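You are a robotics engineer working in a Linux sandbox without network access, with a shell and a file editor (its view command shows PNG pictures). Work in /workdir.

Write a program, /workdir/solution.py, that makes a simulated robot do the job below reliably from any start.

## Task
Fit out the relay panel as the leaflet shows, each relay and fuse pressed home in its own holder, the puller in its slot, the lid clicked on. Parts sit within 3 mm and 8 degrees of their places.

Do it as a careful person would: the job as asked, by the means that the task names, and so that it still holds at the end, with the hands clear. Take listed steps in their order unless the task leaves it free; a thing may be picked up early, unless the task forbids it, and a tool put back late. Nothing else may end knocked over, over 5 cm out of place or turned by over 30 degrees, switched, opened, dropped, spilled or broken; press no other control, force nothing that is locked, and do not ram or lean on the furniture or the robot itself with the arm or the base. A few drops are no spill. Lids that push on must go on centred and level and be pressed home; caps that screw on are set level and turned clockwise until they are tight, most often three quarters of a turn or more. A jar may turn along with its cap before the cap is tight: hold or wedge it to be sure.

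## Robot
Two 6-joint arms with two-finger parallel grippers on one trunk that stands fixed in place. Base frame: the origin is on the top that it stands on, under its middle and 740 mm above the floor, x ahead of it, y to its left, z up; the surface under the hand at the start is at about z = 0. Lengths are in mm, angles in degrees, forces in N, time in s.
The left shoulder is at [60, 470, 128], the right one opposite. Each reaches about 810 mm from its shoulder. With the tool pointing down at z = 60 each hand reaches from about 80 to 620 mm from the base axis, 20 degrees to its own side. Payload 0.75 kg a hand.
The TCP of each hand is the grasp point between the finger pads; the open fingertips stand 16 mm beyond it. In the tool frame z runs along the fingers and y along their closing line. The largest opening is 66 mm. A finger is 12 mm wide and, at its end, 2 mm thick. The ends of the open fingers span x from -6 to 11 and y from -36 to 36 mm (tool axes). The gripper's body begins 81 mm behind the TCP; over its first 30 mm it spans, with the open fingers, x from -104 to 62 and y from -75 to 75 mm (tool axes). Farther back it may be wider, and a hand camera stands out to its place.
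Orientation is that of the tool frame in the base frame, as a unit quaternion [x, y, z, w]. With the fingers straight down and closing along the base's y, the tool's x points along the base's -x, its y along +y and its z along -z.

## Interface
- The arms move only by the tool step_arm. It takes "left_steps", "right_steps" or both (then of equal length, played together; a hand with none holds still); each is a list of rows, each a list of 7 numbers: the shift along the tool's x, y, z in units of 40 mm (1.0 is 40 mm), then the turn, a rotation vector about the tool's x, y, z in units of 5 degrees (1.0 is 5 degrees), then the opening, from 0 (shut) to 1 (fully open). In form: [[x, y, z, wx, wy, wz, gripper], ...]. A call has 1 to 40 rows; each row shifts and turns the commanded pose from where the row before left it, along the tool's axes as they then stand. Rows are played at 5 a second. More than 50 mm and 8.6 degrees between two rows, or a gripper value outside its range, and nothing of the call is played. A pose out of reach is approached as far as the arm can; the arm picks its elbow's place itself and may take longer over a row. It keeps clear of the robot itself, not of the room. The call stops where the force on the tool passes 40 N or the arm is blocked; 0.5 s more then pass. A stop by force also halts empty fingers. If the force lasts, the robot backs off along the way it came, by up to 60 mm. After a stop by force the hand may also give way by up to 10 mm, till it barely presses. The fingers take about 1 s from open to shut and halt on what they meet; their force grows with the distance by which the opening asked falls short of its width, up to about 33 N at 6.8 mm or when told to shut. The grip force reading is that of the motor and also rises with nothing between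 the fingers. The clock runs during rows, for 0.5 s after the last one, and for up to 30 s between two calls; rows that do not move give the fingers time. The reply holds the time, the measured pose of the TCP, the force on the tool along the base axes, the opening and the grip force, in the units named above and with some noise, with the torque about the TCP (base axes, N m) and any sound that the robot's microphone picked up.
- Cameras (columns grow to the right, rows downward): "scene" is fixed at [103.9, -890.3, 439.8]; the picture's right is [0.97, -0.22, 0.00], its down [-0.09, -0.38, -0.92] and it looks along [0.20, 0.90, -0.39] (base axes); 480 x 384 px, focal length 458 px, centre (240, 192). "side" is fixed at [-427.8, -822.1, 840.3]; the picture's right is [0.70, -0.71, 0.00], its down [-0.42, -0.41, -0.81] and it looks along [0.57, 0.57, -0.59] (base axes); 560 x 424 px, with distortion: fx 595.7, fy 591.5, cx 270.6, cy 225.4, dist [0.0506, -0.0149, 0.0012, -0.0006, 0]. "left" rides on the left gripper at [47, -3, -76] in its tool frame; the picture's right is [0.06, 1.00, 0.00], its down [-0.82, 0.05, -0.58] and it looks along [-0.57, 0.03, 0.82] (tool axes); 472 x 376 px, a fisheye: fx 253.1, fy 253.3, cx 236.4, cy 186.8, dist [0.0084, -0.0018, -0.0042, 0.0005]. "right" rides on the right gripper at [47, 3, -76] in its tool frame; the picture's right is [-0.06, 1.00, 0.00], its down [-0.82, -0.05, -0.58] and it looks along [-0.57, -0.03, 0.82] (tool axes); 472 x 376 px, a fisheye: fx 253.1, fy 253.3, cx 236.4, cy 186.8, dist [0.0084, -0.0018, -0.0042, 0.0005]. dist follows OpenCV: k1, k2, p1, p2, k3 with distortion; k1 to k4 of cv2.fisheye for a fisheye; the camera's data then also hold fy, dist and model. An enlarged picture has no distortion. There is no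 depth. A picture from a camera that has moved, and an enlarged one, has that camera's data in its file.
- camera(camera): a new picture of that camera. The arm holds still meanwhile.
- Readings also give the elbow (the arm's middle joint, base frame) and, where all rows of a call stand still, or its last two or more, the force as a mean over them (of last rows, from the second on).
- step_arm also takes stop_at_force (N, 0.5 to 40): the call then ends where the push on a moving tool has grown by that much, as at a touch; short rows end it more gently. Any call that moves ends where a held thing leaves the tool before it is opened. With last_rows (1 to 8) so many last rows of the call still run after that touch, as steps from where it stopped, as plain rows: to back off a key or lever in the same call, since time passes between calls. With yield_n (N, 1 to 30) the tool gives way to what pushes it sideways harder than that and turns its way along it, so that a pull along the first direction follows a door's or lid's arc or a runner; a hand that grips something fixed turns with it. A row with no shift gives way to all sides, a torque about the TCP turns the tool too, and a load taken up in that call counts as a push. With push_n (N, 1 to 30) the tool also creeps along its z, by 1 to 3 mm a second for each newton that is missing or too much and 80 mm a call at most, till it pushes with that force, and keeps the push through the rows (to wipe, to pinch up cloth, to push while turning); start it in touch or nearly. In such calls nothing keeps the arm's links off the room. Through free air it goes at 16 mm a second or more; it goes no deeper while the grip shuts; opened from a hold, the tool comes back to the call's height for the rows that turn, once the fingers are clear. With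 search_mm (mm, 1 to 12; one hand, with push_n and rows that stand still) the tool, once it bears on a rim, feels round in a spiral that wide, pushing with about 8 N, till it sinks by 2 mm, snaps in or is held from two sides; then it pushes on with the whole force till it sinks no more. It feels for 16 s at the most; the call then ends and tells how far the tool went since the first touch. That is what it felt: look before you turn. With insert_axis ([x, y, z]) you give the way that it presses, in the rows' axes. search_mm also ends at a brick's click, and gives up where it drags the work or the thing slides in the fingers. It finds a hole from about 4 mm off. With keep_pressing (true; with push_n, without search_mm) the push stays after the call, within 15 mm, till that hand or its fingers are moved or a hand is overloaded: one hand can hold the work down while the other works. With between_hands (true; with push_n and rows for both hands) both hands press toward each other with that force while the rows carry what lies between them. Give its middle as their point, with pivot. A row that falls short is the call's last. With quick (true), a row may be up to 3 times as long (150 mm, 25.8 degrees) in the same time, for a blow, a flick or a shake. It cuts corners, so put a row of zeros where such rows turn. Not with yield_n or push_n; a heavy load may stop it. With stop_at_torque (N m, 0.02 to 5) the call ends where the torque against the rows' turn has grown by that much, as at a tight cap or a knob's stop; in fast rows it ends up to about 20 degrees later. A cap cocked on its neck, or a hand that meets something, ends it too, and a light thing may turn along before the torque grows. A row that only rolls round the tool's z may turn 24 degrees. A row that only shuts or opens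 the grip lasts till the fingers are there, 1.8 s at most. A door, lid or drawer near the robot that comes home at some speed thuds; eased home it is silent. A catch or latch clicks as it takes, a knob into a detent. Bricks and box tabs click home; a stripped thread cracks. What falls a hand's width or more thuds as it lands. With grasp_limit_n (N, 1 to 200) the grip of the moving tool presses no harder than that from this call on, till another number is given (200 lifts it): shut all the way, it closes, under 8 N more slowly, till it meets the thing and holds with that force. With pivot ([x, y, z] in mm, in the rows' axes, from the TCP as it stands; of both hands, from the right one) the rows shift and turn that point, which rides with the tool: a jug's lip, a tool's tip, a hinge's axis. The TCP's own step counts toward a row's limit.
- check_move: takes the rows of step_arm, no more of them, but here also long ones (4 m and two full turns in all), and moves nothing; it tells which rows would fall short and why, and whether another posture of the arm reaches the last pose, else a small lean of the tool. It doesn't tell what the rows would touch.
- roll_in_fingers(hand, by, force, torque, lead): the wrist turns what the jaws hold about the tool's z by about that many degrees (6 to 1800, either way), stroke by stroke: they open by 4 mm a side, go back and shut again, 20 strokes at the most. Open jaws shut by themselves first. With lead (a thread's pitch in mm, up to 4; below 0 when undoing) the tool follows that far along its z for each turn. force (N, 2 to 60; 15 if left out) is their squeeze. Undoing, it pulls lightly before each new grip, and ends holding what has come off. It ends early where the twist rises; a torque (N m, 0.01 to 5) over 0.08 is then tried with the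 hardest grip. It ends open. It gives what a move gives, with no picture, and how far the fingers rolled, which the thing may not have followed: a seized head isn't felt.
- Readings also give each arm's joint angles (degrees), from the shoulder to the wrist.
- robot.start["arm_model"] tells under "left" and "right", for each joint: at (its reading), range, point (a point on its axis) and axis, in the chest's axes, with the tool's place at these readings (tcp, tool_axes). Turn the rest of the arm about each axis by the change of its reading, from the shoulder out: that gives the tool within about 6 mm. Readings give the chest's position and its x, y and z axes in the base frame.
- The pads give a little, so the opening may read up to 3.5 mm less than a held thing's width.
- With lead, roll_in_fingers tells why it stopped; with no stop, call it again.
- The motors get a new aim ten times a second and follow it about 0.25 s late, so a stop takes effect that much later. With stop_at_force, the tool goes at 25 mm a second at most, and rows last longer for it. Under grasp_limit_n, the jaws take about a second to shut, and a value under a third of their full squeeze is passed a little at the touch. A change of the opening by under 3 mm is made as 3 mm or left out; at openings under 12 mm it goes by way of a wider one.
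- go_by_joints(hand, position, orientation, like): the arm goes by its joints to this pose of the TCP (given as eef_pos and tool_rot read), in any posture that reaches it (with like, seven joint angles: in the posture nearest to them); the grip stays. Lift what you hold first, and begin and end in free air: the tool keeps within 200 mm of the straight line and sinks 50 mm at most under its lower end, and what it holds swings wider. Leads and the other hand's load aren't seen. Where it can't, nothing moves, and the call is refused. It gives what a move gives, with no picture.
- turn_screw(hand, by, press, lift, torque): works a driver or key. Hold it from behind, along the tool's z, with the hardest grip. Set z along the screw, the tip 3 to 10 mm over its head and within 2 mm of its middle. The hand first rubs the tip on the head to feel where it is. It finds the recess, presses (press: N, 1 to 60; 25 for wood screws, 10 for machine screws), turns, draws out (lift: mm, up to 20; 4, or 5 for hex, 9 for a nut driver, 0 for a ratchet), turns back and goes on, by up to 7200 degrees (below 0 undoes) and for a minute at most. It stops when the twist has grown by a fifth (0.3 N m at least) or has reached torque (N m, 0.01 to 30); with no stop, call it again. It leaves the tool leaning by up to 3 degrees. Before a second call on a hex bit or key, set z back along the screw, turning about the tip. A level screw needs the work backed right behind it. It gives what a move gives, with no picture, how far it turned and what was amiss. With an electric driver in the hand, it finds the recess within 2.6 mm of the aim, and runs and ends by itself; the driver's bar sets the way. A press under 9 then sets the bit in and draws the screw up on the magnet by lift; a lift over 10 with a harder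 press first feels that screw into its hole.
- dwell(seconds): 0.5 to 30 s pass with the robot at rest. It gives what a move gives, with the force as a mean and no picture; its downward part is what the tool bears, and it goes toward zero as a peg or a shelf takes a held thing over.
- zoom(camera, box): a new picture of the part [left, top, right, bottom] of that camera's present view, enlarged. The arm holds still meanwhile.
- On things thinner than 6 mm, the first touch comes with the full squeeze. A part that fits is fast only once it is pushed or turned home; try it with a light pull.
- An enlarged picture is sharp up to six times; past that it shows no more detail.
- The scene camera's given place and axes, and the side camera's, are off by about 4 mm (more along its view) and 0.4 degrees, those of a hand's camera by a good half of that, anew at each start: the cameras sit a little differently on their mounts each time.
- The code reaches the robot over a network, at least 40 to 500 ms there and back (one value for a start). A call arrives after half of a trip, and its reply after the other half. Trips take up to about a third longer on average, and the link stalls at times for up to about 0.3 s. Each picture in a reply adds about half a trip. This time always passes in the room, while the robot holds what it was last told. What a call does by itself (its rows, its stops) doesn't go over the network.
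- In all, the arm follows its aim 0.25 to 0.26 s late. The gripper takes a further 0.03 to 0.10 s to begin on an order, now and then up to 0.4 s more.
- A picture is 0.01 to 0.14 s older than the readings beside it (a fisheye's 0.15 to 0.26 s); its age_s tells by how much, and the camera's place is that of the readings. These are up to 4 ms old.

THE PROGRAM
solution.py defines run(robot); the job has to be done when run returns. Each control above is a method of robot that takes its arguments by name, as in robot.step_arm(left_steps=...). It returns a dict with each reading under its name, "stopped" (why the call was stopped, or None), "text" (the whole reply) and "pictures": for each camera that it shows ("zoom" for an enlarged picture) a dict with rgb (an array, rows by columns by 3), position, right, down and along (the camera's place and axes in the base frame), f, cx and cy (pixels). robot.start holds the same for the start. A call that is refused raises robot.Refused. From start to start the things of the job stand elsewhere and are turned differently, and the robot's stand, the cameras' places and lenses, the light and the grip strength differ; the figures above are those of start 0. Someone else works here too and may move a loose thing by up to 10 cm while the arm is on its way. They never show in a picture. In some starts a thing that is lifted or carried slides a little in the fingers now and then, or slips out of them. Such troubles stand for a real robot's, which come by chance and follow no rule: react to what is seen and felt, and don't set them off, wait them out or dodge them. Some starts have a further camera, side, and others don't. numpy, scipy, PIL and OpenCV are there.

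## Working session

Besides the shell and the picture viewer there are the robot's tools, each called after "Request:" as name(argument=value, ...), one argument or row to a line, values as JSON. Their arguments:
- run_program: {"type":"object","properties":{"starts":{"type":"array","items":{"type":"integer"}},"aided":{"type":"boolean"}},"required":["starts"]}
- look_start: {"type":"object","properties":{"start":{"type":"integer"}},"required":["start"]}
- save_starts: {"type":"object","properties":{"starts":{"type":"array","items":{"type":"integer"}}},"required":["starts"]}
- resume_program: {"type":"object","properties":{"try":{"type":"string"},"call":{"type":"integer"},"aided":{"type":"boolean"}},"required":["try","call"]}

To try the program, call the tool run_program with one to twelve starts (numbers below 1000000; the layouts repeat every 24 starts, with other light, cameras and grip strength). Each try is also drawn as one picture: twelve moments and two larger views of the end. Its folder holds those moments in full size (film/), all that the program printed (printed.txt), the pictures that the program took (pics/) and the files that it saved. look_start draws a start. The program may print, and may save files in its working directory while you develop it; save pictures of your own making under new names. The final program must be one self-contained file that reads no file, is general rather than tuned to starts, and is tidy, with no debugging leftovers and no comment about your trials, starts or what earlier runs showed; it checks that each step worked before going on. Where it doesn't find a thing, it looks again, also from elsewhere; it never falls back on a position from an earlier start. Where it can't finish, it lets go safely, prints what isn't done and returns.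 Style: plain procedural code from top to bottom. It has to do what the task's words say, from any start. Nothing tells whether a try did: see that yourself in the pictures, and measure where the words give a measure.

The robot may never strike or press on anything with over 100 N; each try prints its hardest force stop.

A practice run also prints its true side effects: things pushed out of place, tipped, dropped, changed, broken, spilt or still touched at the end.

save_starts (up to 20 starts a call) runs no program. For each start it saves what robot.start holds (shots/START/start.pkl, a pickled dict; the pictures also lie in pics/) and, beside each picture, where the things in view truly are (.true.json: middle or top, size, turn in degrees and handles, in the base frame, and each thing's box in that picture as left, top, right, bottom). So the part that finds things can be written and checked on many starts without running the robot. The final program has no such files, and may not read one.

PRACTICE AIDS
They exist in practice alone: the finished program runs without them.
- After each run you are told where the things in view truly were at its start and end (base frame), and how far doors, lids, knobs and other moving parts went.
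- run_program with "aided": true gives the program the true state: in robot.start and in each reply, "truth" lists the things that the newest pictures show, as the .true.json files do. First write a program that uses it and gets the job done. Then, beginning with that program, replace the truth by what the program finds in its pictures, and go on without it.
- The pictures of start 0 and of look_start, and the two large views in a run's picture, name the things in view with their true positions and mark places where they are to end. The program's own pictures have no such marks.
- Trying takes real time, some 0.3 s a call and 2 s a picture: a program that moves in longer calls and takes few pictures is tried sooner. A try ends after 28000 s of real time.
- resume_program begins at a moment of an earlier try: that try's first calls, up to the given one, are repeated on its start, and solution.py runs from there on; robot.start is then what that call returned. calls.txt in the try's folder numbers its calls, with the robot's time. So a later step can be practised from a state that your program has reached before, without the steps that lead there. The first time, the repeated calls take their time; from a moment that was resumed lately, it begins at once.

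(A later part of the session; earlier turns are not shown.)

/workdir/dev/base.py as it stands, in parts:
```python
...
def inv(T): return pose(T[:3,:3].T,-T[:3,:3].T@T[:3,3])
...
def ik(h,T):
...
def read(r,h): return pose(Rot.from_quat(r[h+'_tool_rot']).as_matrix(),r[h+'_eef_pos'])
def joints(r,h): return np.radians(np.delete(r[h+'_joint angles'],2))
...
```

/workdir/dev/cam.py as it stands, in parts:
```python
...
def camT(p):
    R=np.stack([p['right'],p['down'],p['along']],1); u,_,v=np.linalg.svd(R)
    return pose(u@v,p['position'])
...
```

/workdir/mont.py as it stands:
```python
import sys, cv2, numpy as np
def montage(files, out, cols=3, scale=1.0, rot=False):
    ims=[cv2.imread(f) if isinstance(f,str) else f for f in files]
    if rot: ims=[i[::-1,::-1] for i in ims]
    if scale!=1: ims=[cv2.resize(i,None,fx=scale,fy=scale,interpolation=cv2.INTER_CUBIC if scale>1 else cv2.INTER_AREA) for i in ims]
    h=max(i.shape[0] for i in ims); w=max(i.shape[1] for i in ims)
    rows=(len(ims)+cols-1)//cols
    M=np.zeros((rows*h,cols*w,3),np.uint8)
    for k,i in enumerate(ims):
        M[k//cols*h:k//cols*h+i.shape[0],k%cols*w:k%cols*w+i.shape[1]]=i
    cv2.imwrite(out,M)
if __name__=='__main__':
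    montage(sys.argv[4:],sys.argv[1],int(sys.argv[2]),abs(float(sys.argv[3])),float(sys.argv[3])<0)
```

View /workdir/start0/pics/000_scene.png

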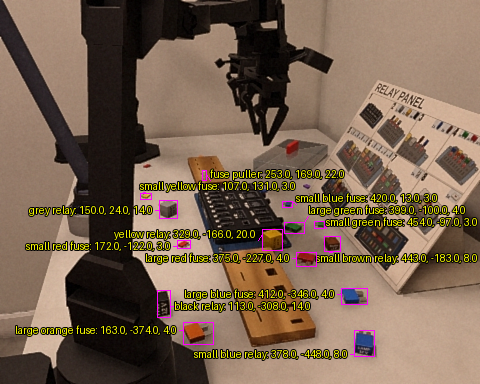

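```bash
cd /workdir; ls runs/006_start0/pics runs/009_start0/pics pics; python3 - <<'E'
import json,glob
for f in sorted(glob.glob('shots/0/pics/*.true.json'))[:4]:
    d=json.load(open(f)); print(f)
    for t in (d if isinstance(d,list) else d.get('things',d)): print('  ',t)
E
```

```text
pics:
left_max.png
m.png
m2.png
m3.png
m4.png
right_max.png
t.png

runs/006_start0/pics:
000_left.json
000_left.png
000_right.json
000_right.png
000_scene.json
000_scene.png
000_side.json
000_side.png
004_right.json
004_right.png
005_zoom.json
005_zoom.png
007_right.json
007_right.png
008_zoom.json
008_zoom.png
010_right.json
010_right.png
011_zoom.json
011_zoom.png
014_zoom.json
014_zoom.png
015_zoom.json
015_zoom.png
017_zoom.json
017_zoom.png
018_zoom.json
018_zoom.png
021_zoom.json
021_zoom.png
023_zoom.json
023_zoom.png
026_zoom.json
026_zoom.png
029_zoom.json
029_zoom.png
031_zoom.json
031_zoom.png
035_zoom.json
035_zoom.png
038_zoom.json
038_zoom.png
040_zoom.json
040_zoom.png
044_zoom.json
044_zoom.png
046_zoom.json
046_zoom.png
050_zoom.json
050_zoom.png
052_zoom.json
052_zoom.png
055_zoom.json
055_zoom.png
058_zoom.json
058_zoom.png
061_zoom.json
061_zoom.png
063_zoom.json
063_zoom.png
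069_zoom.json
069_zoom.png
071_zoom.json
071_zoom.png
074_zoom.json
074_zoom.png
076_zoom.json
076_zoom.png
079_zoom.json
079_zoom.png
081_zoom.json
081_zoom.png
084_zoom.json
084_zoom.png
086_zoom.json
086_zoom.png
092_zoom.json
092_zoom.png
093_zoom.json
093_zoom.png
095_zoom.json
095_zoom.png
096_zoom.json
096_zoom.png
099_zoom.json
099_zoom.png
101_zoom.json
101_zoom.png
104_zoom.json
104_zoom.png
106_zoom.json
106_zoom.png

runs/009_start0/pics:
000_left.json
000_left.png
000_right.json
000_right.png
000_scene.json
000_scene.png
000_side.json
000_side.png
059_right.json
059_right.png
063_right.json
063_right.png
067_right.json
067_right.png
070_right.json
070_right.png
074_right.json
074_right.png
080_right.json
080_right.png
085_right.json
085_right.png
088_right.json
088_right.png
092_right.json
092_right.png
095_right.json
095_right.png
101_right.json
101_right.png
106_right.json
106_right.png
109_right.json
109_right.png
113_right.json
113_right.png
116_right.json
116_right.png
121_zoom.json
121_zoom.png
124_zoom.json
124_zoom.png
126_zoom.json
126_zoom.png
129_zoom.json
129_zoom.png
131_zoom.json
131_zoom.png
134_zoom.json
134_zoom.png
136_zoom.json
136_zoom.png
139_zoom.json
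139_zoom.png
shots/0/pics/000_left.true.json
   {'name': 'fuse puller', 'centre': [253.0, 169.0, 22.0], 'size': [12.0, 8.0, 36.0], 'yaw': -90.0, 'tilt': 0, 'foot_top_z': [4.0, 40.0], 'box': [302, 4, 322, 17]}
   {'name': 'black relay', 'centre': [113.0, -308.0, 14.0], 'size': [28.0, 28.0, 35.0], 'yaw': 94.0, 'tilt': 90, 'foot_top_z': [0.0, 28.0]}
   {'name': 'yellow relay', 'centre': [329.0, -166.0, 20.0], 'size': [28.0, 28.0, 35.0], 'yaw': -77.0, 'tilt': 90, 'foot_top_z': [6.0, 34.0], 'box': [26, 76, 57, 110]}
   {'name': 'grey relay', 'centre': [150.0, 24.0, 14.0], 'size': [28.0, 28.0, 35.0], 'yaw': 129.0, 'tilt': 90, 'foot_top_z': [0.0, 28.0], 'box': [141, -89, 196, -47]}
   {'name': 'small brown relay', 'centre': [443.0, -183.0, 8.0], 'size': [23.0, 16.0, 35.0], 'yaw': -4.0, 'tilt': 90, 'foot_top_z': [0.0, 16.0], 'box': [48, 150, 70, 165]}
   {'name': 'small blue relay', 'centre': [378.0, -448.0, 8.0], 'size': [23.0, 16.0, 35.0], 'yaw': -29.0, 'tilt': 90, 'foot_top_z': [0.0, 16.0], 'box': [-38, 124, -22, 145]}
   {'name': 'large blue fuse', 'centre': [412.0, -346.0, 4.0], 'size': [29.0, 9.0, 34.0], 'yaw': -99.0, 'tilt': 90, 'foot_top_z': [0.0, 9.0], 'box': [-9, 134, 7, 157]}
   {'name': 'large orange fuse', 'centre': [163.0, -374.0, 4.0], 'size': [29.0, 9.0, 34.0], 'yaw': -78.0, 'tilt': 90, 'foot_top_z': [0.0, 9.0]}
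   {'name': 'large red fuse', 'centre': [375.0, -227.0, 4.0], 'size': [29.0, 9.0, 34.0], 'yaw': 143.0, 'tilt': 90, 'foot_top_z': [0.0, 9.0], 'box': [23, 107, 44, 138]}
   {'name': 'large green fuse', 'centre': [399.0, -100.0, 4.0], 'size': [29.0, 9.0, 34.0], 'yaw': -52.0, 'tilt': 90, 'foot_top_z': [0.0, 9.0], 'box': [82, 117, 111, 145]}
   {'name': 'small orange fuse', 'centre': [279.0, 383.0, 3.0], 'size': [19.0, 5.0, 19.0], 'yaw': -108.0, 'tilt': 90, 'foot_top_z': [0.0, 5.0], 'box': [437, 57, 456, 80]}
   {'name': 'small red fuse', 'centre': [122.0, 339.0, 3.0], 'size': [19.0, 5.0, 19.0], 'yaw': -132.0, 'tilt': 90, 'foot_top_z': [0.0, 5.0], 'box': [415, -60, 446, -29]}
   {'name': 'small blue fuse', 'centre': [420.0, 13.0, 3.0], 'size': [19.0, 5.0, 19.0], 'yaw': 62.0, 'tilt': 90, 'foot_top_z': [0.0, 5.0], 'box': [165, 134, 182, 152]}
   {'name': 'small yellow fuse', 'centre': [107.0, 131.0, 3.0], 'size': [19.0, 5.0, 19.0], 'yaw': 59.0, 'tilt': 90, 'foot_top_z': [0.0, 5.0], 'box': [262, -100, 285, -88]}
   {'name': 'small red fuse', 'centre': [172.0, -122.0, 3.0], 'size': [19.0, 5.0, 19.0], 'yaw': -139.0, 'tilt': 90, 'foot_top_z': [0.0, 5.0], 'box': [56, -41, 83, -14]}
   {'name': 'small green fuse', 'centre': [454.0, -97.0, 3.0], 'size': [19.0, 5.0, 19.0], 'yaw': 70.0, 'tilt': 90, 'foot_top_z': [0.0, 5.0]}
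shots/0/pics/000_right.true.json
   {'name': 'fuse puller', 'centre': [253.0, 169.0, 22.0], 'size': [12.0, 8.0, 36.0], 'yaw': -90.0, 'tilt': 0, 'foot_top_z': [4.0, 40.0], 'box': [452, 34, 475, 53]}
   {'name': 'black relay', 'centre': [113.0, -308.0, 14.0], 'size': [28.0, 28.0, 35.0], 'yaw': 94.0, 'tilt': 90, 'foot_top_z': [0.0, 28.0], 'box': [37, -81, 109, -24]}
   {'name': 'yellow relay', 'centre': [329.0, -166.0, 20.0], 'size': [28.0, 28.0, 35.0], 'yaw': -77.0, 'tilt': 90, 'foot_top_z': [6.0, 34.0], 'box': [194, 71, 233, 107]}
   {'name': 'grey relay', 'centre': [150.0, 24.0, 14.0], 'size': [28.0, 28.0, 35.0], 'yaw': 129.0, 'tilt': 90, 'foot_top_z': [0.0, 28.0], 'box': [339, -80, 405, -27]}
   {'name': 'small brown relay', 'centre': [443.0, -183.0, 8.0], 'size': [23.0, 16.0, 35.0], 'yaw': -4.0, 'tilt': 90, 'foot_top_z': [0.0, 16.0], 'box': [200, 160, 227, 179]}
   {'name': 'small blue relay', 'centre': [378.0, -448.0, 8.0], 'size': [23.0, 16.0, 35.0], 'yaw': -29.0, 'tilt': 90, 'foot_top_z': [0.0, 16.0], 'box': [32, 138, 55, 162]}
   {'name': 'large blue fuse', 'centre': [412.0, -346.0, 4.0], 'size': [29.0, 9.0, 34.0], 'yaw': -99.0, 'tilt': 90, 'foot_top_z': [0.0, 9.0], 'box': [91, 148, 113, 166]}
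   {'name': 'large orange fuse', 'centre': [163.0, -374.0, 4.0], 'size': [29.0, 9.0, 34.0], 'yaw': -78.0, 'tilt': 90, 'foot_top_z': [0.0, 9.0], 'box': [18, -26, 66, 24]}
   {'name': 'large red fuse', 'centre': [375.0, -227.0, 4.0], 'size': [29.0, 9.0, 34.0], 'yaw': 143.0, 'tilt': 90, 'foot_top_z': [0.0, 9.0], 'box': [157, 111, 192, 142]}
   {'name': 'large green fuse', 'centre': [399.0, -100.0, 4.0], 'size': [29.0, 9.0, 34.0], 'yaw': -52.0, 'tilt': 90, 'foot_top_z': [0.0, 9.0], 'box': [258, 116, 290, 149]}
   {'name': 'small orange fuse', 'centre': [279.0, 383.0, 3.0], 'size': [19.0, 5.0, 19.0], 'yaw': -108.0, 'tilt': 90, 'foot_top_z': [0.0, 5.0]}
   {'name': 'small red fuse', 'centre': [122.0, 339.0, 3.0], 'size': [19.0, 5.0, 19.0], 'yaw': -132.0, 'tilt': 90, 'foot_top_z': [0.0, 5.0]}
   {'name': 'small blue fuse', 'centre': [420.0, 13.0, 3.0], 'size': [19.0, 5.0, 19.0], 'yaw': 62.0, 'tilt': 90, 'foot_top_z': [0.0, 5.0], 'box': [347, 135, 360, 146]}
   {'name': 'small yellow fuse', 'centre': [107.0, 131.0, 3.0], 'size': [19.0, 5.0, 19.0], 'yaw': 59.0, 'tilt': 90, 'foot_top_z': [0.0, 5.0], 'box': [429, -54, 436, -49]}
   {'name': 'small red fuse', 'centre': [172.0, -122.0, 3.0], 'size': [19.0, 5.0, 19.0], 'yaw': -139.0, 'tilt': 90, 'foot_top_z': [0.0, 5.0], 'box': [233, -61, 257, -41]}
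   {'name': 'small green fuse', 'centre': [454.0, -97.0, 3.0], 'size': [19.0, 5.0, 19.0], 'yaw': 70.0, 'tilt': 90, 'foot_top_z': [0.0, 5.0], 'box': [268, 162, 284, 177]}
shots/0/pics/000_scene.true.json
   {'name': 'fuse puller', 'centre': [253.0, 169.0, 22.0], 'size': [12.0, 8.0, 36.0], 'yaw': -90.0, 'tilt': 0, 'foot_top_z': [4.0, 40.0], 'box': [202, 170, 206, 180]}
   {'name': 'black relay', 'centre': [113.0, -308.0, 14.0], 'size': [28.0, 28.0, 35.0], 'yaw': 94.0, 'tilt': 90, 'foot_top_z': [0.0, 28.0], 'box': [157, 290, 170, 317]}
   {'name': 'yellow relay', 'centre': [329.0, -166.0, 20.0], 'size': [28.0, 28.0, 35.0], 'yaw': -77.0, 'tilt': 90, 'foot_top_z': [6.0, 34.0], 'box': [262, 229, 282, 250]}
   {'name': 'grey relay', 'centre': [150.0, 24.0, 14.0], 'size': [28.0, 28.0, 35.0], 'yaw': 129.0, 'tilt': 90, 'foot_top_z': [0.0, 28.0], 'box': [159, 200, 177, 218]}
   {'name': 'small brown relay', 'centre': [443.0, -183.0, 8.0], 'size': [23.0, 16.0, 35.0], 'yaw': -4.0, 'tilt': 90, 'foot_top_z': [0.0, 16.0], 'box': [324, 236, 340, 251]}
   {'name': 'small blue relay', 'centre': [378.0, -448.0, 8.0], 'size': [23.0, 16.0, 35.0], 'yaw': -29.0, 'tilt': 90, 'foot_top_z': [0.0, 16.0], 'box': [354, 330, 374, 356]}
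   {'name': 'large blue fuse', 'centre': [412.0, -346.0, 4.0], 'size': [29.0, 9.0, 34.0], 'yaw': -99.0, 'tilt': 90, 'foot_top_z': [0.0, 9.0], 'box': [341, 288, 367, 304]}
   {'name': 'large orange fuse', 'centre': [163.0, -374.0, 4.0], 'size': [29.0, 9.0, 34.0], 'yaw': -78.0, 'tilt': 90, 'foot_top_z': [0.0, 9.0], 'box': [183, 322, 213, 344]}
   {'name': 'large red fuse', 'centre': [375.0, -227.0, 4.0], 'size': [29.0, 9.0, 34.0], 'yaw': 143.0, 'tilt': 90, 'foot_top_z': [0.0, 9.0], 'box': [296, 252, 316, 266]}
   {'name': 'large green fuse', 'centre': [399.0, -100.0, 4.0], 'size': [29.0, 9.0, 34.0], 'yaw': -52.0, 'tilt': 90, 'foot_top_z': [0.0, 9.0], 'box': [284, 222, 304, 233]}
   {'name': 'small orange fuse', 'centre': [279.0, 383.0, 3.0], 'size': [19.0, 5.0, 19.0], 'yaw': -108.0, 'tilt': 90, 'foot_top_z': [0.0, 5.0]}
   {'name': 'small red fuse', 'centre': [122.0, 339.0, 3.0], 'size': [19.0, 5.0, 19.0], 'yaw': -132.0, 'tilt': 90, 'foot_top_z': [0.0, 5.0]}
   {'name': 'small blue fuse', 'centre': [420.0, 13.0, 3.0], 'size': [19.0, 5.0, 19.0], 'yaw': 62.0, 'tilt': 90, 'foot_top_z': [0.0, 5.0], 'box': [282, 201, 292, 207]}
   {'name': 'small yellow fuse', 'centre': [107.0, 131.0, 3.0], 'size': [19.0, 5.0, 19.0], 'yaw': 59.0, 'tilt': 90, 'foot_top_z': [0.0, 5.0], 'box': [140, 193, 151, 199]}
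   {'name': 'small red fuse', 'centre': [172.0, -122.0, 3.0], 'size': [19.0, 5.0, 19.0], 'yaw': -139.0, 'tilt': 90, 'foot_top_z': [0.0, 5.0], 'box': [177, 240, 190, 248]}
   {'name': 'small green fuse', 'centre': [454.0, -97.0, 3.0], 'size': [19.0, 5.0, 19.0], 'yaw': 70.0, 'tilt': 90, 'foot_top_z': [0.0, 5.0], 'box': [314, 221, 324, 228]}
shots/0/pics/000_side.true.json
   {'name': 'fuse puller', 'centre': [253.0, 169.0, 22.0], 'size': [12.0, 8.0, 36.0], 'yaw': -90.0, 'tilt': 0, 'foot_top_z': [4.0, 40.0], 'box': [171, 204, 177, 215]}
   {'name': 'black relay', 'centre': [113.0, -308.0, 14.0], 'size': [28.0, 28.0, 35.0], 'yaw': 94.0, 'tilt': 90, 'foot_top_z': [0.0, 28.0], 'box': [265, 339, 288, 364]}
   {'name': 'yellow relay', 'centre': [329.0, -166.0, 20.0], 'size': [28.0, 28.0, 35.0], 'yaw': -77.0, 'tilt': 90, 'foot_top_z': [6.0, 34.0], 'box': [289, 251, 308, 270]}
   {'name': 'grey relay', 'centre': [150.0, 24.0, 14.0], 'size': [28.0, 28.0, 35.0], 'yaw': 129.0, 'tilt': 90, 'foot_top_z': [0.0, 28.0], 'box': [170, 252, 188, 270]}
   {'name': 'small brown relay', 'centre': [443.0, -183.0, 8.0], 'size': [23.0, 16.0, 35.0], 'yaw': -4.0, 'tilt': 90, 'foot_top_z': [0.0, 16.0]}
   {'name': 'small blue relay', 'centre': [378.0, -448.0, 8.0], 'size': [23.0, 16.0, 35.0], 'yaw': -29.0, 'tilt': 90, 'foot_top_z': [0.0, 16.0], 'box': [415, 311, 432, 329]}
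   {'name': 'large blue fuse', 'centre': [412.0, -346.0, 4.0], 'size': [29.0, 9.0, 34.0], 'yaw': -99.0, 'tilt': 90, 'foot_top_z': [0.0, 9.0], 'box': [378, 281, 399, 295]}
   {'name': 'large orange fuse', 'centre': [163.0, -374.0, 4.0], 'size': [29.0, 9.0, 34.0], 'yaw': -78.0, 'tilt': 90, 'foot_top_z': [0.0, 9.0]}
   {'name': 'large red fuse', 'centre': [375.0, -227.0, 4.0], 'size': [29.0, 9.0, 34.0], 'yaw': 143.0, 'tilt': 90, 'foot_top_z': [0.0, 9.0]}
   {'name': 'large green fuse', 'centre': [399.0, -100.0, 4.0], 'size': [29.0, 9.0, 34.0], 'yaw': -52.0, 'tilt': 90, 'foot_top_z': [0.0, 9.0], 'box': [291, 234, 305, 246]}
   {'name': 'small orange fuse', 'centre': [279.0, 383.0, 3.0], 'size': [19.0, 5.0, 19.0], 'yaw': -108.0, 'tilt': 90, 'foot_top_z': [0.0, 5.0], 'box': [128, 179, 137, 185]}
   {'name': 'small red fuse', 'centre': [122.0, 339.0, 3.0], 'size': [19.0, 5.0, 19.0], 'yaw': -132.0, 'tilt': 90, 'foot_top_z': [0.0, 5.0]}
   {'name': 'small blue fuse', 'centre': [420.0, 13.0, 3.0], 'size': [19.0, 5.0, 19.0], 'yaw': 62.0, 'tilt': 90, 'foot_top_z': [0.0, 5.0], 'box': [265, 213, 274, 219]}
   {'name': 'small yellow fuse', 'centre': [107.0, 131.0, 3.0], 'size': [19.0, 5.0, 19.0], 'yaw': 59.0, 'tilt': 90, 'foot_top_z': [0.0, 5.0], 'box': [129, 248, 139, 255]}
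   {'name': 'small red fuse', 'centre': [172.0, -122.0, 3.0], 'size': [19.0, 5.0, 19.0], 'yaw': -139.0, 'tilt': 90, 'foot_top_z': [0.0, 5.0], 'box': [226, 287, 236, 295]}
   {'name': 'small green fuse', 'centre': [454.0, -97.0, 3.0], 'size': [19.0, 5.0, 19.0], 'yaw': 70.0, 'tilt': 90, 'foot_top_z': [0.0, 5.0], 'box': [308, 225, 317, 233]}
```

```bash
cd /workdir; R=runs/006_start0/pics; S=runs/009_start0/pics; python3 mont.py pics/m.png 4 -0.8 $R/005_zoom.png $R/014_zoom.png $R/035_zoom.png $R/040_zoom.png $R/050_zoom.png $R/063_zoom.png $R/074_zoom.png $R/084_zoom.png $S/121_zoom.png $S/126_zoom.png $S/131_zoom.png $S/136_zoom.png
```

```text
(no output)
```

View /workdir/pics/m.png

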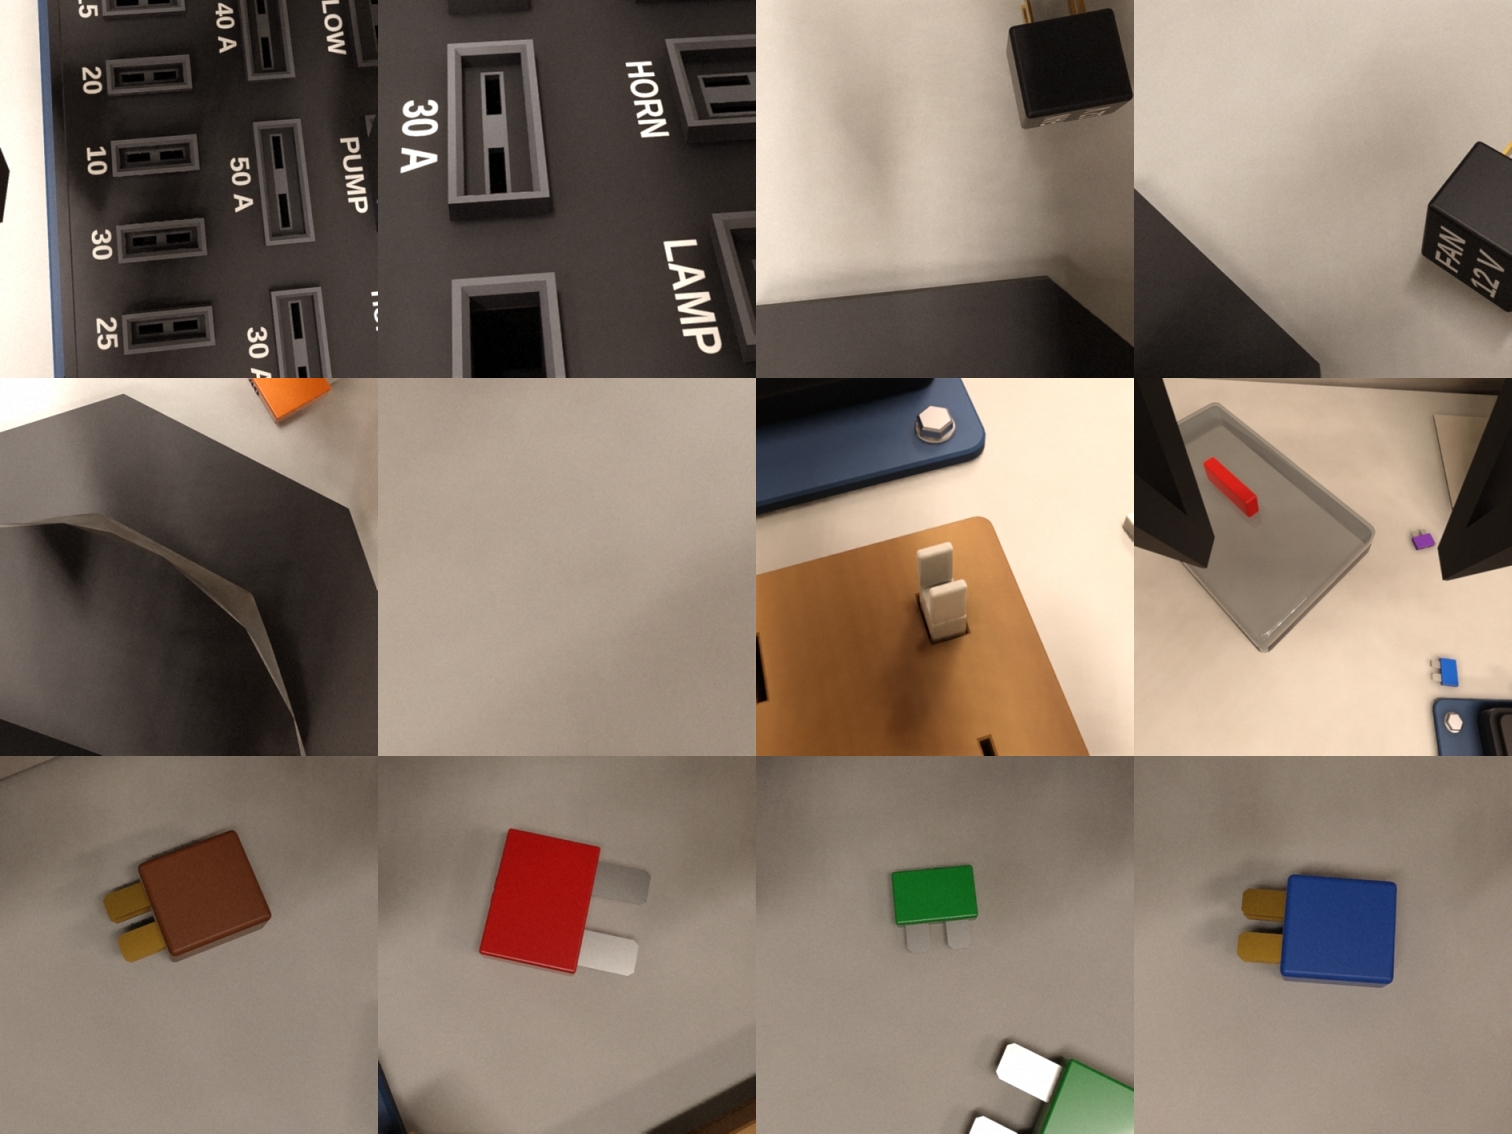

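```bash
cd /workdir; cat dev/e4.py; cat dev/stiff.py; cat dev/e2.py
```

```text
def run(robot):
    log=[]
    try: main(robot,log)
    finally: pickle.dump(log,open('log.pkl','wb'))
def main(robot,log):
    A={h:Arm(robot,h) for h in SIDE}
    def rec(h,name,**kw): log.append(dict(h=h,name=name,cmd=A[h].cmd.copy(),r=clean(A[h].r),**kw))
    def sync(h,T):
        A[h].r=robot.go_by_joints(hand=h,position=list(T[:3,3]),orientation=list(Rot.from_matrix(T[:3,:3]).as_quat())); A[h].cmd=T.copy(); rec(h,'sync')
    def zoom(h,name,u,v,s):
        c=robot.zoom(camera=h,box=[int(u-s/2),int(v-s/2),int(u+s/2),int(v+s/2)]); rec(h,name,pic=c['pictures']['zoom'])
    def aim(h,tgt,yaw,tilt,d):
        R=toolR(yaw,tilt); ax=R@np.array([-0.45,0,0.89])
        T=pose(R,np.array(tgt)-ax*d-R@np.array([47,0,-76]))
        if not ok(ik(h,T)): print('bad',tgt,yaw,tilt); return False
        A[h].go(T,hold=3); rec(h,'move'); return True
    sync('left',pose(toolR(0,0),[300,330,230]))
    h='right'; a=A[h]
    for w in (76,77,80,85,90,100,115,140):
        q=ik(h,a.cmd); P=[a.cmd]+[fk(h,np.r_[np.radians(x),q[1:]]) for x in (60,w)]
        print(w,robot.check_move(right_steps=[row(x,y,1) for x,y in zip(P,P[1:])])['text'][28:])
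    T=pose(toolR(-90,40),[270,-60,90]); sync(h,T); q0=ik(h,T)
    for i in range(3): a.r=robot.dwell(seconds=0.5); rec(h,'dwell')
    for d in (0.5,1,1.25,1.5,1.6,1.7,1.8,2.3,2,1.7,1.4,1.1,0.8,0.5,0.2,0.1,0,-2,2):
        a.go(fk(h,q0+np.radians(d)*np.array([1,-1,1,1,-1,1]))); rec(h,'step',d=d)
        if d in (1.5,2.3,-2,2):
            for i in range(3): a.r=robot.dwell(seconds=0.5); rec(h,'dwell')
    # press on the panel's top, tilted
    for yaw,tilt in ((-90,40),(0,40),(0,0)):
        R=toolR(yaw,tilt); p=np.array([282,-70,0])-R[:,2]*16
        sync(h,pose(R,p+[0,0,110])); a.go(pose(R,p+[0,0,55]),joint=False,g=0,hold=5); rec(h,'above')
        for z in (45,40,35,30,25,20,25,30,40,55):
            a.go(pose(R,p+[0,0,z]),joint=False,hold=3)
            rec(h,'press',z=z,**({'pic':robot.camera(camera=h)['pictures'][h]} if z in (45,30,20,55) else {}))
            if a.r['stopped']: break
        a.go(pose(R,p+[0,0,110]),joint=False,g=1)
    sync(h,pose(toolR(0,0),[350,-200,150]))
    for name,p in (('brown',[443,-183,8]),('maxi',[375,-227,4]),('sgreen',[454,-97,3]),('blue',[378,-448,8])):
        for yaw,tilt in ((-20,20),(-110,10)):
            if aim(h,p,yaw,tilt,165): zoom(h,name,236,150,130)
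    pickle.dump(log,open('log.pkl','wb'))
from ba import *
import ba
F_,H,_=pickle.load(open('ba.pkl','rb')); SC=1.0105
for f in F_: f['c']=[c*SC for c in f['c']]; f['s']=[c*SC for c in f['s']]; f.pop(('T',.5),None)
ba.F[:]=F_
L=pickle.load(open('../runs/009_start0/log.pkl','rb')); h='right'
W=whole(1.0,.8); P0=pose(rz(0),[300,-32,34])
seqs=[];
for l in L:
    if l['name']=='above': seqs.append([])
    if l['name']=='press': seqs[-1].append(l)
for s in seqs:
    D=[];T=[]
    for l in s:
        r=l['r']; q=ik(h,read(r,h)); J=jac(h,q)
        tau=-(J[:3].T@r[h+'_mean force']/1000+J[3:].T@r[h+'_wrist_torque'])
        D.append(ik(h,l['cmd'])-q); T.append(tau)
        if 'pic' in l:
            p=l['pic']; C=coarse(p,inv(P0)@camT(p),W)
            for rng,sc in ((6,3),(4,1.5),(2.5,.7)): o=match(p,C,H,rng); C,e=fit(p,C,o,H,sc)
            Tt=C@inv(camT(p))@read(r,h); E=Tt@inv(read(r,h))
            print('  z',l['z'],len(o),(e<.5).sum(),'tip in panel',xf(Tt,[0,0,16]),'rot err',np.degrees(Rot.from_matrix(E[:3,:3]).as_rotvec()),'tau',tau,'M',r[h+'_wrist_torque'])
    D=np.array(D)[2:8];T=np.array(T)[2:8]
    print('K',np.array([np.polyfit(D[:,j],T[:,j],1)[0] for j in range(6)]),'corr',np.array([np.corrcoef(D[:,j],T[:,j])[0,1] for j in range(6)]))
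def run(robot):
    log=[]
    A={h:Arm(robot,h) for h in SIDE}
    park={h:pose(toolR(0,0),[300,330*SIDE[h],230]) for h in SIDE}
    def zoom(h,name,u,v,s,cam=None):
        c=robot.zoom(camera=cam or h,box=[int(u-s/2),int(v-s/2),int(u+s/2),int(v+s/2)])
        log.append(dict(h=h,name=name,cmd=A[h].cmd,r=clean(A[h].r),pic=c['pictures']['zoom']))
    def full(h,name):
        c=robot.camera(camera=h)
        log.append(dict(h=h,name=name,cmd=A[h].cmd,r=clean(A[h].r),pic=c['pictures'][h]))
    def aim(h,tgt,yaw,tilt,d):
        R=toolR(yaw,tilt); ax=R@np.array([-0.45,0,0.89])
        T=pose(R,np.array(tgt)-ax*d-R@np.array([47,0,-76]))
        if not ok(ik(h,T)): print('bad',tgt,yaw,tilt); return False
        A[h].go(T,hold=4); return True
    A['left'].go(park['left'])
    h='right'
    for y in (25,-45,-115):
        for x in (265,325):
            if aim(h,[x,y,30],90,27,165): full(h,'panel'); zoom(h,'panel',236,150,150)
    aim(h,[300,-100,30],90,-15,150); zoom(h,'obl',236,150,90); zoom(h,'obl',236,80,90)
    aim(h,[290,-60,30],0,-15,150); zoom(h,'obl',236,150,90); zoom(h,'obl',236,80,90)
    for name,p in (('black',[113,-308,14]),('brown',[443,-183,8]),('maxi',[375,-227,4]),('grey',[150,24,14]),('sred',[172,-122,3]),('blue',[378,-448,8])):
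        for yaw,tilt in ((60,27),(0,0),(110,0)):
            if name=='black' and yaw==110: continue
            if aim(h,p,yaw,tilt,165): zoom(h,name,236,150,130)
        A[h].go(pose(A[h].cmd[:3,:3],A[h].cmd[:3,3]+[0,0,50]))
    A[h].go(park[h])
    h='left'
    for name,p in (('puller',[253,169,22]),('white',[182,158,3]),('lid',[480,210,30])):
        for yaw,tilt in ((-60,27),(0,0),(-110,0)):
            if aim(h,p,yaw,tilt,165 if name!='lid' else 300): zoom(h,name,236,150,130 if name!='lid' else 220)
    A[h].go(park[h])
    A['right'].go(pose(toolR(90,-45),[300,-150,220]))
    for yaw in (0,90,-90):
        for g in (1,0):
            A['left'].go(pose(toolR(yaw,0),[300,100,200]),g=g,hold=6)
            zoom('right','grip',236,190,200)
            if yaw==0: zoom('left','own',236,150,200 if g else 80)
    pickle.dump(log,open('log.pkl','wb'))
```

```bash
cd /workdir/dev; python3 - <<'E'
from base import *
np.set_printoptions(precision=2,suppress=True,linewidth=200)
L=pickle.load(open('../runs/009_start0/log.pkl','rb')); h='right'
q0=None
for l in L:
    if l['name'] in('step','dwell','press','above'):
        q=ik(h,read(l['r'],h)); c=ik(h,l['cmd'])
        if q0 is None: q0=c
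        print(l['name'],l.get('d',l.get('z','')),np.degrees(q-q0) if l['name'] in ('step','dwell') else xf if 0 else '', np.degrees(c-q), np.round(l['r'][h+'_contact_force'],0) if l['name'] in('press','above') else '')
print(L[5]['r']['text'])
E
```

```text
dwell  [-0.24  1.45  0.05 -0.17  0.2  -0.2 ] [ 0.24 -1.45 -0.05  0.17 -0.2   0.2 ] 
dwell  [-0.23  1.42  0.1  -0.15  0.18 -0.2 ] [ 0.23 -1.42 -0.1   0.15 -0.18  0.2 ] 
dwell  [-0.22  1.4   0.13 -0.14  0.17 -0.21] [ 0.22 -1.4  -0.13  0.14 -0.17  0.21] 
step 0.5 [ 0.01  0.76  0.79  0.82 -0.08  0.01] [ 0.49 -1.26 -0.29 -0.32 -0.42  0.49] 
step 1 [ 0.72  0.24  1.06  0.21 -0.76  1.56] [ 0.28 -1.24 -0.06  0.79 -0.24 -0.56] 
step 1.25 [ 0.85  0.1   1.46  1.47 -1.24  0.77] [ 0.4  -1.35 -0.21 -0.22 -0.01  0.48] 
step 1.5 [ 1.17 -0.1   1.66  1.2  -1.44  1.06] [ 0.33 -1.4  -0.16  0.3  -0.06  0.44] 
dwell  [ 1.22 -0.19  1.75  1.2  -1.48  1.1 ] [ 0.28 -1.31 -0.25  0.3  -0.02  0.4 ] 
dwell  [ 1.21 -0.2   1.77  1.21 -1.48  1.08] [ 0.29 -1.3  -0.27  0.29 -0.02  0.42] 
dwell  [ 1.2  -0.17  1.67  0.97 -1.3   1.25] [ 0.3  -1.33 -0.17  0.53 -0.2   0.25] 
step 1.6 [ 1.23 -0.21  1.8   1.48 -1.45  1.32] [ 0.37 -1.39 -0.2   0.12 -0.15  0.28] 
step 1.7 [ 1.22 -0.22  1.82  1.47 -1.41  1.24] [ 0.48 -1.48 -0.12  0.23 -0.29  0.46] 
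step 1.8 [ 1.4  -0.32  1.81  1.38 -1.34  1.63] [ 0.4  -1.48 -0.01  0.42 -0.46  0.17] 
step 2.3 [ 1.77 -0.86  2.47  2.53 -1.94  1.5 ] [ 0.53 -1.44 -0.17 -0.23 -0.36  0.8 ] 
dwell  [ 1.77 -0.87  2.51  2.57 -1.96  1.45] [ 0.53 -1.43 -0.21 -0.27 -0.34  0.85] 
dwell  [ 1.79 -0.9   2.55  2.58 -1.98  1.45] [ 0.51 -1.4  -0.25 -0.28 -0.32  0.85] 
dwell  [ 1.79 -0.92  2.58  2.59 -1.99  1.44] [ 0.51 -1.38 -0.28 -0.29 -0.31  0.86] 
step 2 [ 1.78 -0.92  2.53  2.71 -1.9   1.37] [ 0.22 -1.08 -0.53 -0.71 -0.1   0.63] 
dwell  [ 1.77 -0.93  2.55  2.73 -1.89  1.35] [ 0.23 -1.07 -0.55 -0.73 -0.11  0.65] 
dwell  [ 1.76 -0.95  2.56  2.74 -1.89  1.33] [ 0.24 -1.05 -0.56 -0.74 -0.11  0.67] 
dwell  [ 1.77 -0.96  2.58  2.74 -1.9   1.34] [ 0.23 -1.04 -0.58 -0.74 -0.1   0.66] 
step 1.7 [ 1.83 -0.95  2.6   1.49 -1.57  1.43] [-0.13 -0.75 -0.9   0.21 -0.13  0.27] 
step 1.4 [ 1.57 -0.94  2.44  1.68 -1.44  1.34] [-0.17 -0.46 -1.04 -0.28  0.04  0.06] 
step 1.1 [ 1.63 -0.82  1.94  0.27 -1.36  1.99] [-0.53 -0.28 -0.84  0.83  0.26 -0.89] 
step 0.8 [ 1.11 -0.41  1.71  0.48 -0.97  1.39] [-0.31 -0.39 -0.91  0.32  0.17 -0.59] 
step 0.5 [ 0.76 -0.27  1.63  0.46 -0.81  1.01] [-0.26 -0.23 -1.13  0.04  0.31 -0.51] 
step 0.2 [ 0.4   0.    1.25  0.07 -0.2   0.6 ] [-0.2  -0.2  -1.05  0.13 -0.   -0.4 ] 
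step 0.1 [ 0.29  0.05  1.16 -0.07 -0.    0.69] [-0.19 -0.15 -1.06  0.17 -0.1  -0.59] 
step 0 [ 0.28  0.    1.19 -0.13 -0.08  0.52] [-0.28 -0.   -1.19  0.13  0.08 -0.52] 
step -2 [-1.9   2.1  -0.72 -1.96  1.87 -1.78] [-0.1  -0.1  -1.28 -0.04  0.13 -0.22] 
dwell  [-1.85  2.05 -0.64 -1.99  1.72 -1.93] [-0.15 -0.05 -1.36 -0.01  0.28 -0.07] 
dwell  [-1.87  2.07 -0.69 -2.03  1.76 -1.9 ] [-0.13 -0.07 -1.31  0.03  0.24 -0.1 ] 
dwell  [-1.87  2.08 -0.73 -2.06  1.78 -1.87] [-0.13 -0.08 -1.27  0.06  0.22 -0.13] 
step 2 [ 1.76 -0.74  2.15  1.54 -1.69  1.41] [ 0.24 -1.26 -0.15  0.46 -0.31  0.59] 
dwell  [ 1.76 -0.84  2.31  1.63 -1.81  1.53] [ 0.24 -1.16 -0.31  0.37 -0.19  0.47] 
dwell  [ 1.75 -0.87  2.33  1.59 -1.77  1.49] [ 0.25 -1.13 -0.33  0.41 -0.23  0.51] 
dwell  [ 1.75 -0.88  2.37  1.63 -1.79  1.45] [ 0.25 -1.12 -0.37  0.37 -0.21  0.55] 
above   [-0.03  0.02 -0.62 -0.06  0.11  0.12] [1. 1. 2.]
press 45  [ 0.01 -0.03 -0.38  0.22  0.05 -0.33] [1. 0. 3.]
press 40  [-0.03 -0.21 -0.2   0.21  0.08 -0.35] [0. 1. 2.]
press 35  [-0.    0.14 -0.13  0.14 -0.05 -0.24] [-2. -4.  9.]
press 30  [ 0.08  0.71 -0.03  0.17 -0.28 -0.42] [-3. -9. 15.]
press 25  [ 0.26  1.38 -0.12 -0.09 -0.71 -0.05] [ -6. -14.  21.]
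press 20  [ 0.31  2.05 -0.24 -0.38 -0.81  0.1 ] [ -8. -20.  28.]
press 25  [ 0.14  1.35 -0.12 -0.21 -0.41 -0.11] [ -6. -10.  19.]
press 30  [ 0.02  0.64 -0.08 -0.46 -0.02  0.12] [-3. -3. 10.]
press 40  [-0.04 -0.5  -0.17 -0.06  0.29  0.01] [2. 3. 0.]
press 55  [-0.14 -1.4  -1.01 -0.09  0.36  0.46] [ 0. -1. -4.]
above   [-0.13 -0.72 -0.43 -0.2   0.45 -0.17] [1. 2. 2.]
press 45  [-0.11 -0.69 -0.11 -0.23  0.29 -0.29] [2. 1. 5.]
press 40  [-0.05 -0.29  0.09 -0.42 -0.24 -0.27] [-1. -2.  8.]
press 35  [ 0.09  0.11  0.22 -0.79 -0.75 -0.25] [ 3.  0. 14.]
press 30  [ 0.19  0.47  0.43 -1.09 -1.35 -0.31] [ 2. -0. 19.]
press 25  [ 0.24  0.98  0.46 -1.23 -1.73 -0.36] [ 2. -1. 21.]
press 20  [ 0.32  1.43  0.57 -1.43 -2.21 -0.41] [ 1. -3. 27.]
press 25  [ 0.33  0.92  0.48 -1.44 -1.79 -0.02] [-1. -4. 21.]
press 30  [ 0.32  0.53  0.19 -1.39 -1.19  0.31] [ 0. -2. 16.]
press 40  [ 0.18 -0.18 -0.29 -0.94  0.02  0.14] [-3. -3.  7.]
press 55  [ 0.05 -1.34 -0.85 -0.13  0.12  0.2 ] [-3. -3. -1.]
above   [ 0.13 -0.67  0.4  -0.01 -0.65  0.14] [-0. -1.  2.]
press 45  [ 0.16 -0.56  0.24 -0.07 -0.5   0.19] [1. 1. 2.]
press 40  [ 0.14 -0.48  0.08 -0.07 -0.43  0.17] [0. 1. 2.]
press 35  [ 0.17 -0.3   0.06 -0.07 -0.58  0.2 ] [0. 0. 8.]
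press 30  [ 0.17  0.09  0.45 -0.07 -1.36  0.2 ] [-2. -4. 13.]
press 25  [ 0.16  0.61  0.63 -0.02 -1.91  0.17] [-2. -6. 20.]
press 20  [ 0.23  1.06  0.94 -0.19 -2.62  0.31] [ -5. -11.  28.]
press 25  [ 0.23  0.64  0.59 -0.19 -1.85  0.31] [-3. -7. 22.]
press 30  [ 0.22  0.22  0.24 -0.19 -1.08  0.3 ] [-3. -7. 13.]
press 40  [ 0.19 -0.62 -0.46 -0.04 -0.26  0.32] [-1. -3.  1.]
press 55  [ 0.04 -1.71 -0.63  0.12 -0.21 -0.01] [ 0. -1. -2.]
clock: 8.4
left_eef_pos: [299.7, 328.8, 224.4]
left_tool_rot: [0.001, 1.0, 0.004, -0.009]
left_contact_force: [1.6, -2.0, 1.0]
left_wrist_torque: [0.01, 0.05, 0.08]
left_grip_width: 66.1
left_gripper_force: 0.0
left_joint angles: [30.4, -14.6, 0.0, 106.3, 0.1, 89.4, 30.2]
left_elbow: [45.0, 478.9, 433.0]
right_eef_pos: [266.8, -62.9, 80.2]
right_tool_rot: [0.672, 0.66, 0.23, -0.244]
right_contact_force: [4.3, 4.2, -0.8]
right_wrist_torque: [-0.08, 0.06, -0.04]
right_grip_width: 66.1
right_gripper_force: 0.1
right_joint angles: [53.4, 9.7, 0.0, 116.8, 49.9, 30.3, 105.5]
right_elbow: [124.9, -382.0, 413.9]
right joints allow a turn about the tool's z of: [70.0, -280.0]
chest position: [-0.0, 0.1, 128.0]
chest axes: [[1.0, 0.0, 0.0], [0.0, 1.0, 0.0], [0.0, 0.0, 1.0]]
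```

```bash
cd /workdir/dev; python3 - <<'E'
from base import *
np.set_printoptions(precision=2,suppress=True,linewidth=200)
L=pickle.load(open('../runs/009_start0/log.pkl','rb')); h='right'
for l in L:
    if l['name'] in('step','dwell'):
        T=read(l['r'],h); c=l['cmd']
        print(l['name'],l.get('d',''),T[:3,3]-c[:3,3],np.degrees(Rot.from_matrix(T[:3,:3]@c[:3,:3].T).as_rotvec()), np.degrees(joints(l['r'],h)-ik(h,T)), l['r'][h+'_tool_rot'], l['r']['clock'])
E
```

```text
dwell  [  0.3  -2.4 -12.1] [-1.34  0.82  0.12] [ 0.06  0.07  0.01 -0.03 -0.1  -0.03] [0.668, 0.666, 0.229, -0.239] 5.5
dwell  [  0.1  -2.5 -12.1] [-1.34  0.82  0.12] [ 0.04  0.   -0.04 -0.04 -0.08 -0.02] [0.668, 0.666, 0.229, -0.239] 6.6
dwell  [  0.   -2.6 -12.1] [-1.34  0.82  0.12] [ 0.04  0.02 -0.07 -0.05 -0.08 -0.01] [0.668, 0.666, 0.229, -0.239] 7.7
step 0.5 [  0.42  -3.7  -11.55] [-1.19  1.12 -0.04] [ 0.1   0.06 -0.12 -0.11 -0.12  0.17] [0.672, 0.66, 0.23, -0.244] 8.4
step 1 [  0.84  -3.12 -11.09] [-1.49  0.78 -0.09] [-0.01  0.08 -0.09  0.09 -0.05 -0.18] [0.675, 0.657, 0.232, -0.243] 9.4
step 1.25 [  1.54  -2.86 -11.64] [-1.16  0.74 -0.16] [-0.04  0.02 -0.09 -0.06  0.04  0.01] [0.676, 0.654, 0.235, -0.246] 10.3
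step 1.5 [  1.24  -3.08 -12.3 ] [-1.42  0.46  0.21] [-0.06  0.13 -0.1   0.1   0.14 -0.19] [0.675, 0.655, 0.235, -0.245] 11.1
dwell  [  0.74  -3.28 -12.2 ] [-1.42  0.46  0.21] [-0.1   0.11 -0.09  0.1   0.07 -0.22] [0.675, 0.655, 0.235, -0.245] 12.2
dwell  [  0.74  -3.38 -12.2 ] [-1.42  0.46  0.21] [ 0.01  0.12 -0.11  0.09  0.07 -0.2 ] [0.675, 0.655, 0.235, -0.245] 13.3
dwell  [  0.64  -3.38 -12.2 ] [-1.53  0.51  0.32] [ 0.02  0.09 -0.01  0.33 -0.11 -0.38] [0.675, 0.656, 0.234, -0.245] 14.4
step 1.6 [  0.95  -3.21 -12.33] [-1.39  0.77  0.01] [-0.02  0.13 -0.13  0.02  0.04 -0.14] [0.677, 0.652, 0.234, -0.247] 15.2
step 1.7 [  1.57  -3.53 -12.77] [-1.49  0.68  0.19] [-0.01  0.05 -0.06  0.04  0.   -0.07] [0.677, 0.653, 0.234, -0.247] 16.0
step 1.8 [  0.89  -3.05 -12.41] [-1.53  0.81  0.26] [ 0.01  0.04 -0.05  0.02 -0.06 -0.05] [0.677, 0.652, 0.233, -0.248] 16.8
step 2.3 [  1.47  -3.3  -12.28] [-1.31  0.8   0.17] [ 0.05  0.08 -0.1   0.08  0.03 -0.12] [0.68, 0.647, 0.236, -0.252] 17.6
dwell  [  1.37  -3.4  -12.38] [-1.31  0.8   0.17] [ 0.04  0.09 -0.14  0.04  0.05 -0.08] [0.68, 0.647, 0.236, -0.252] 18.6
dwell  [  1.17  -3.5  -12.38] [-1.31  0.8   0.17] [ 0.02  0.12 -0.08  0.03  0.07 -0.07] [0.68, 0.647, 0.236, -0.252] 19.7
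dwell  [  1.07  -3.6  -12.38] [-1.31  0.8   0.17] [ 0.02  0.14 -0.12  0.01  0.08 -0.06] [0.68, 0.647, 0.236, -0.252] 20.8
step 2 [ -1.18  -2.97 -10.98] [-1.01  1.05 -0.1 ] [ 0.03  0.04 -0.06  0.09 -0.01 -0.19] [0.68, 0.647, 0.236, -0.253] 21.6
dwell  [ -1.18  -3.07 -10.98] [-1.01  1.05 -0.1 ] [ 0.04  0.06 -0.08  0.18 -0.11 -0.17] [0.68, 0.647, 0.236, -0.253] 22.7
dwell  [ -1.18  -3.17 -10.98] [-1.01  1.05 -0.1 ] [ 0.05  0.07 -0.1   0.17 -0.12 -0.15] [0.68, 0.647, 0.236, -0.253] 23.8
dwell  [ -1.28  -3.17 -10.98] [-1.01  1.05 -0.1 ] [ 0.04  0.08 -0.01  0.17 -0.11 -0.16] [0.68, 0.647, 0.236, -0.253] 24.9
step 1.7 [ -4.53  -4.53 -11.67] [-1.49  0.72  0.55] [-0.02  0.07 -0.14  0.12  0.06 -0.05] [0.675, 0.655, 0.233, -0.248] 25.6
step 1.4 [-4.78 -4.16 -9.66] [-1.09  0.98  0.03] [ 0.05  0.06 -0.08  0.03  0.03  0.04] [0.676, 0.653, 0.234, -0.249] 26.4
step 1.1 [-5.44 -3.06 -8.03] [-1.23  0.48  0.17] [-0.02  0.14 -0.08  0.33  0.15 -0.41] [0.673, 0.658, 0.235, -0.244] 27.2
step 0.8 [-4.71 -3.64 -8.8 ] [-1.16  0.8  -0.06] [ 0.    0.14 -0.14  0.03  0.16 -0.12] [0.673, 0.658, 0.233, -0.244] 28.0
step 0.5 [-4.68 -4.3  -8.55] [-1.04  0.87 -0.3 ] [-0.04  0.09 -0.17  0.25  0.1  -0.33] [0.673, 0.659, 0.233, -0.243] 28.8
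step 0.2 [-5.05 -4.43 -8.1 ] [-1.08  0.92 -0.03] [ 0.01  0.12 -0.09  0.03 -0.01 -0.22] [0.67, 0.663, 0.231, -0.242] 29.6
step 0.1 [-5.27 -4.56 -7.75] [-1.08  1.05 -0.1 ] [ 0.02  0.08  0.01  0.18 -0.11 -0.31] [0.67, 0.663, 0.23, -0.242] 30.4
step 0 [-5.7 -4.6 -7.3] [-1.   0.9 -0.1] [-0.06  0.12 -0.03  0.23  0.07 -0.25] [0.669, 0.664, 0.231, -0.241] 31.3
step -2 [-4.98 -5.32 -8.26] [-1.03  0.92 -0.17] [ 0.01  0.02 -0.02  0.17 -0.08 -0.14] [0.659, 0.68, 0.224, -0.23] 32.1
dwell  [-5.08 -5.42 -8.26] [-1.03  0.72 -0.07] [-0.03  0.18 -0.2  -0.    0.17 -0.09] [0.658, 0.681, 0.225, -0.229] 33.2
dwell  [-4.88 -5.32 -8.16] [-1.03  0.72 -0.07] [-0.02  0.16 -0.15  0.03  0.14 -0.12] [0.658, 0.681, 0.225, -0.229] 34.3
dwell  [-4.78 -5.22 -8.06] [-1.03  0.72 -0.07] [-0.02  0.15 -0.11  0.06  0.12 -0.16] [0.658, 0.681, 0.225, -0.229] 35.4
step 2 [ -0.08  -2.97 -11.48] [-1.45  0.34  0.67] [ 0.05  0.06 -0.09  0.07 -0.02 -0.13] [0.675, 0.654, 0.236, -0.248] 36.2
dwell  [ -0.18  -3.47 -11.48] [-1.43  0.43  0.45] [ 0.06  0.06 -0.05  0.18 -0.1  -0.16] [0.676, 0.652, 0.236, -0.248] 37.3
dwell  [ -0.28  -3.67 -11.48] [-1.45  0.4   0.52] [ 0.07  0.09 -0.07  0.22 -0.14 -0.11] [0.676, 0.653, 0.236, -0.248] 38.4
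dwell  [ -0.38  -3.77 -11.58] [-1.45  0.4   0.52] [ 0.06  0.1  -0.1   0.18 -0.12 -0.07] [0.676, 0.653, 0.236, -0.248] 39.5
```

```bash
cd /workdir/dev; python3 - <<'E'
from cam import *
import sys; sys.path.append('..')
from mont import montage
L=pickle.load(open('../runs/006_start0/log.pkl','rb'))
G=[l for l in L if l['name']=='grip']
ims=[]
for l in G[:4]:
    p=l['pic']; C=camT(p); T=read(l['r'],'left')
    c=inv(T)@C; print(c[:3,3],p['f'])
    ims.append(p['rgb'][...,::-1])
for l in L:
    if l['name']=='own': ims.append(l['pic']['rgb'][...,::-1])
ims=[(255*(i/255.)**0.55).astype(np.uint8) for i in ims]
montage(ims,'../pics/m.png',3,1)
E
```

```text
[ -11.31888447 -708.77076633  -28.25161317] 533.4
[ -11.11929325 -708.76836285  -28.15082841] 533.4
[ -10.72170954 -708.56237514  -27.85166917] 533.4
[ -10.52231231 -708.4611794   -27.85207755] 533.4
```

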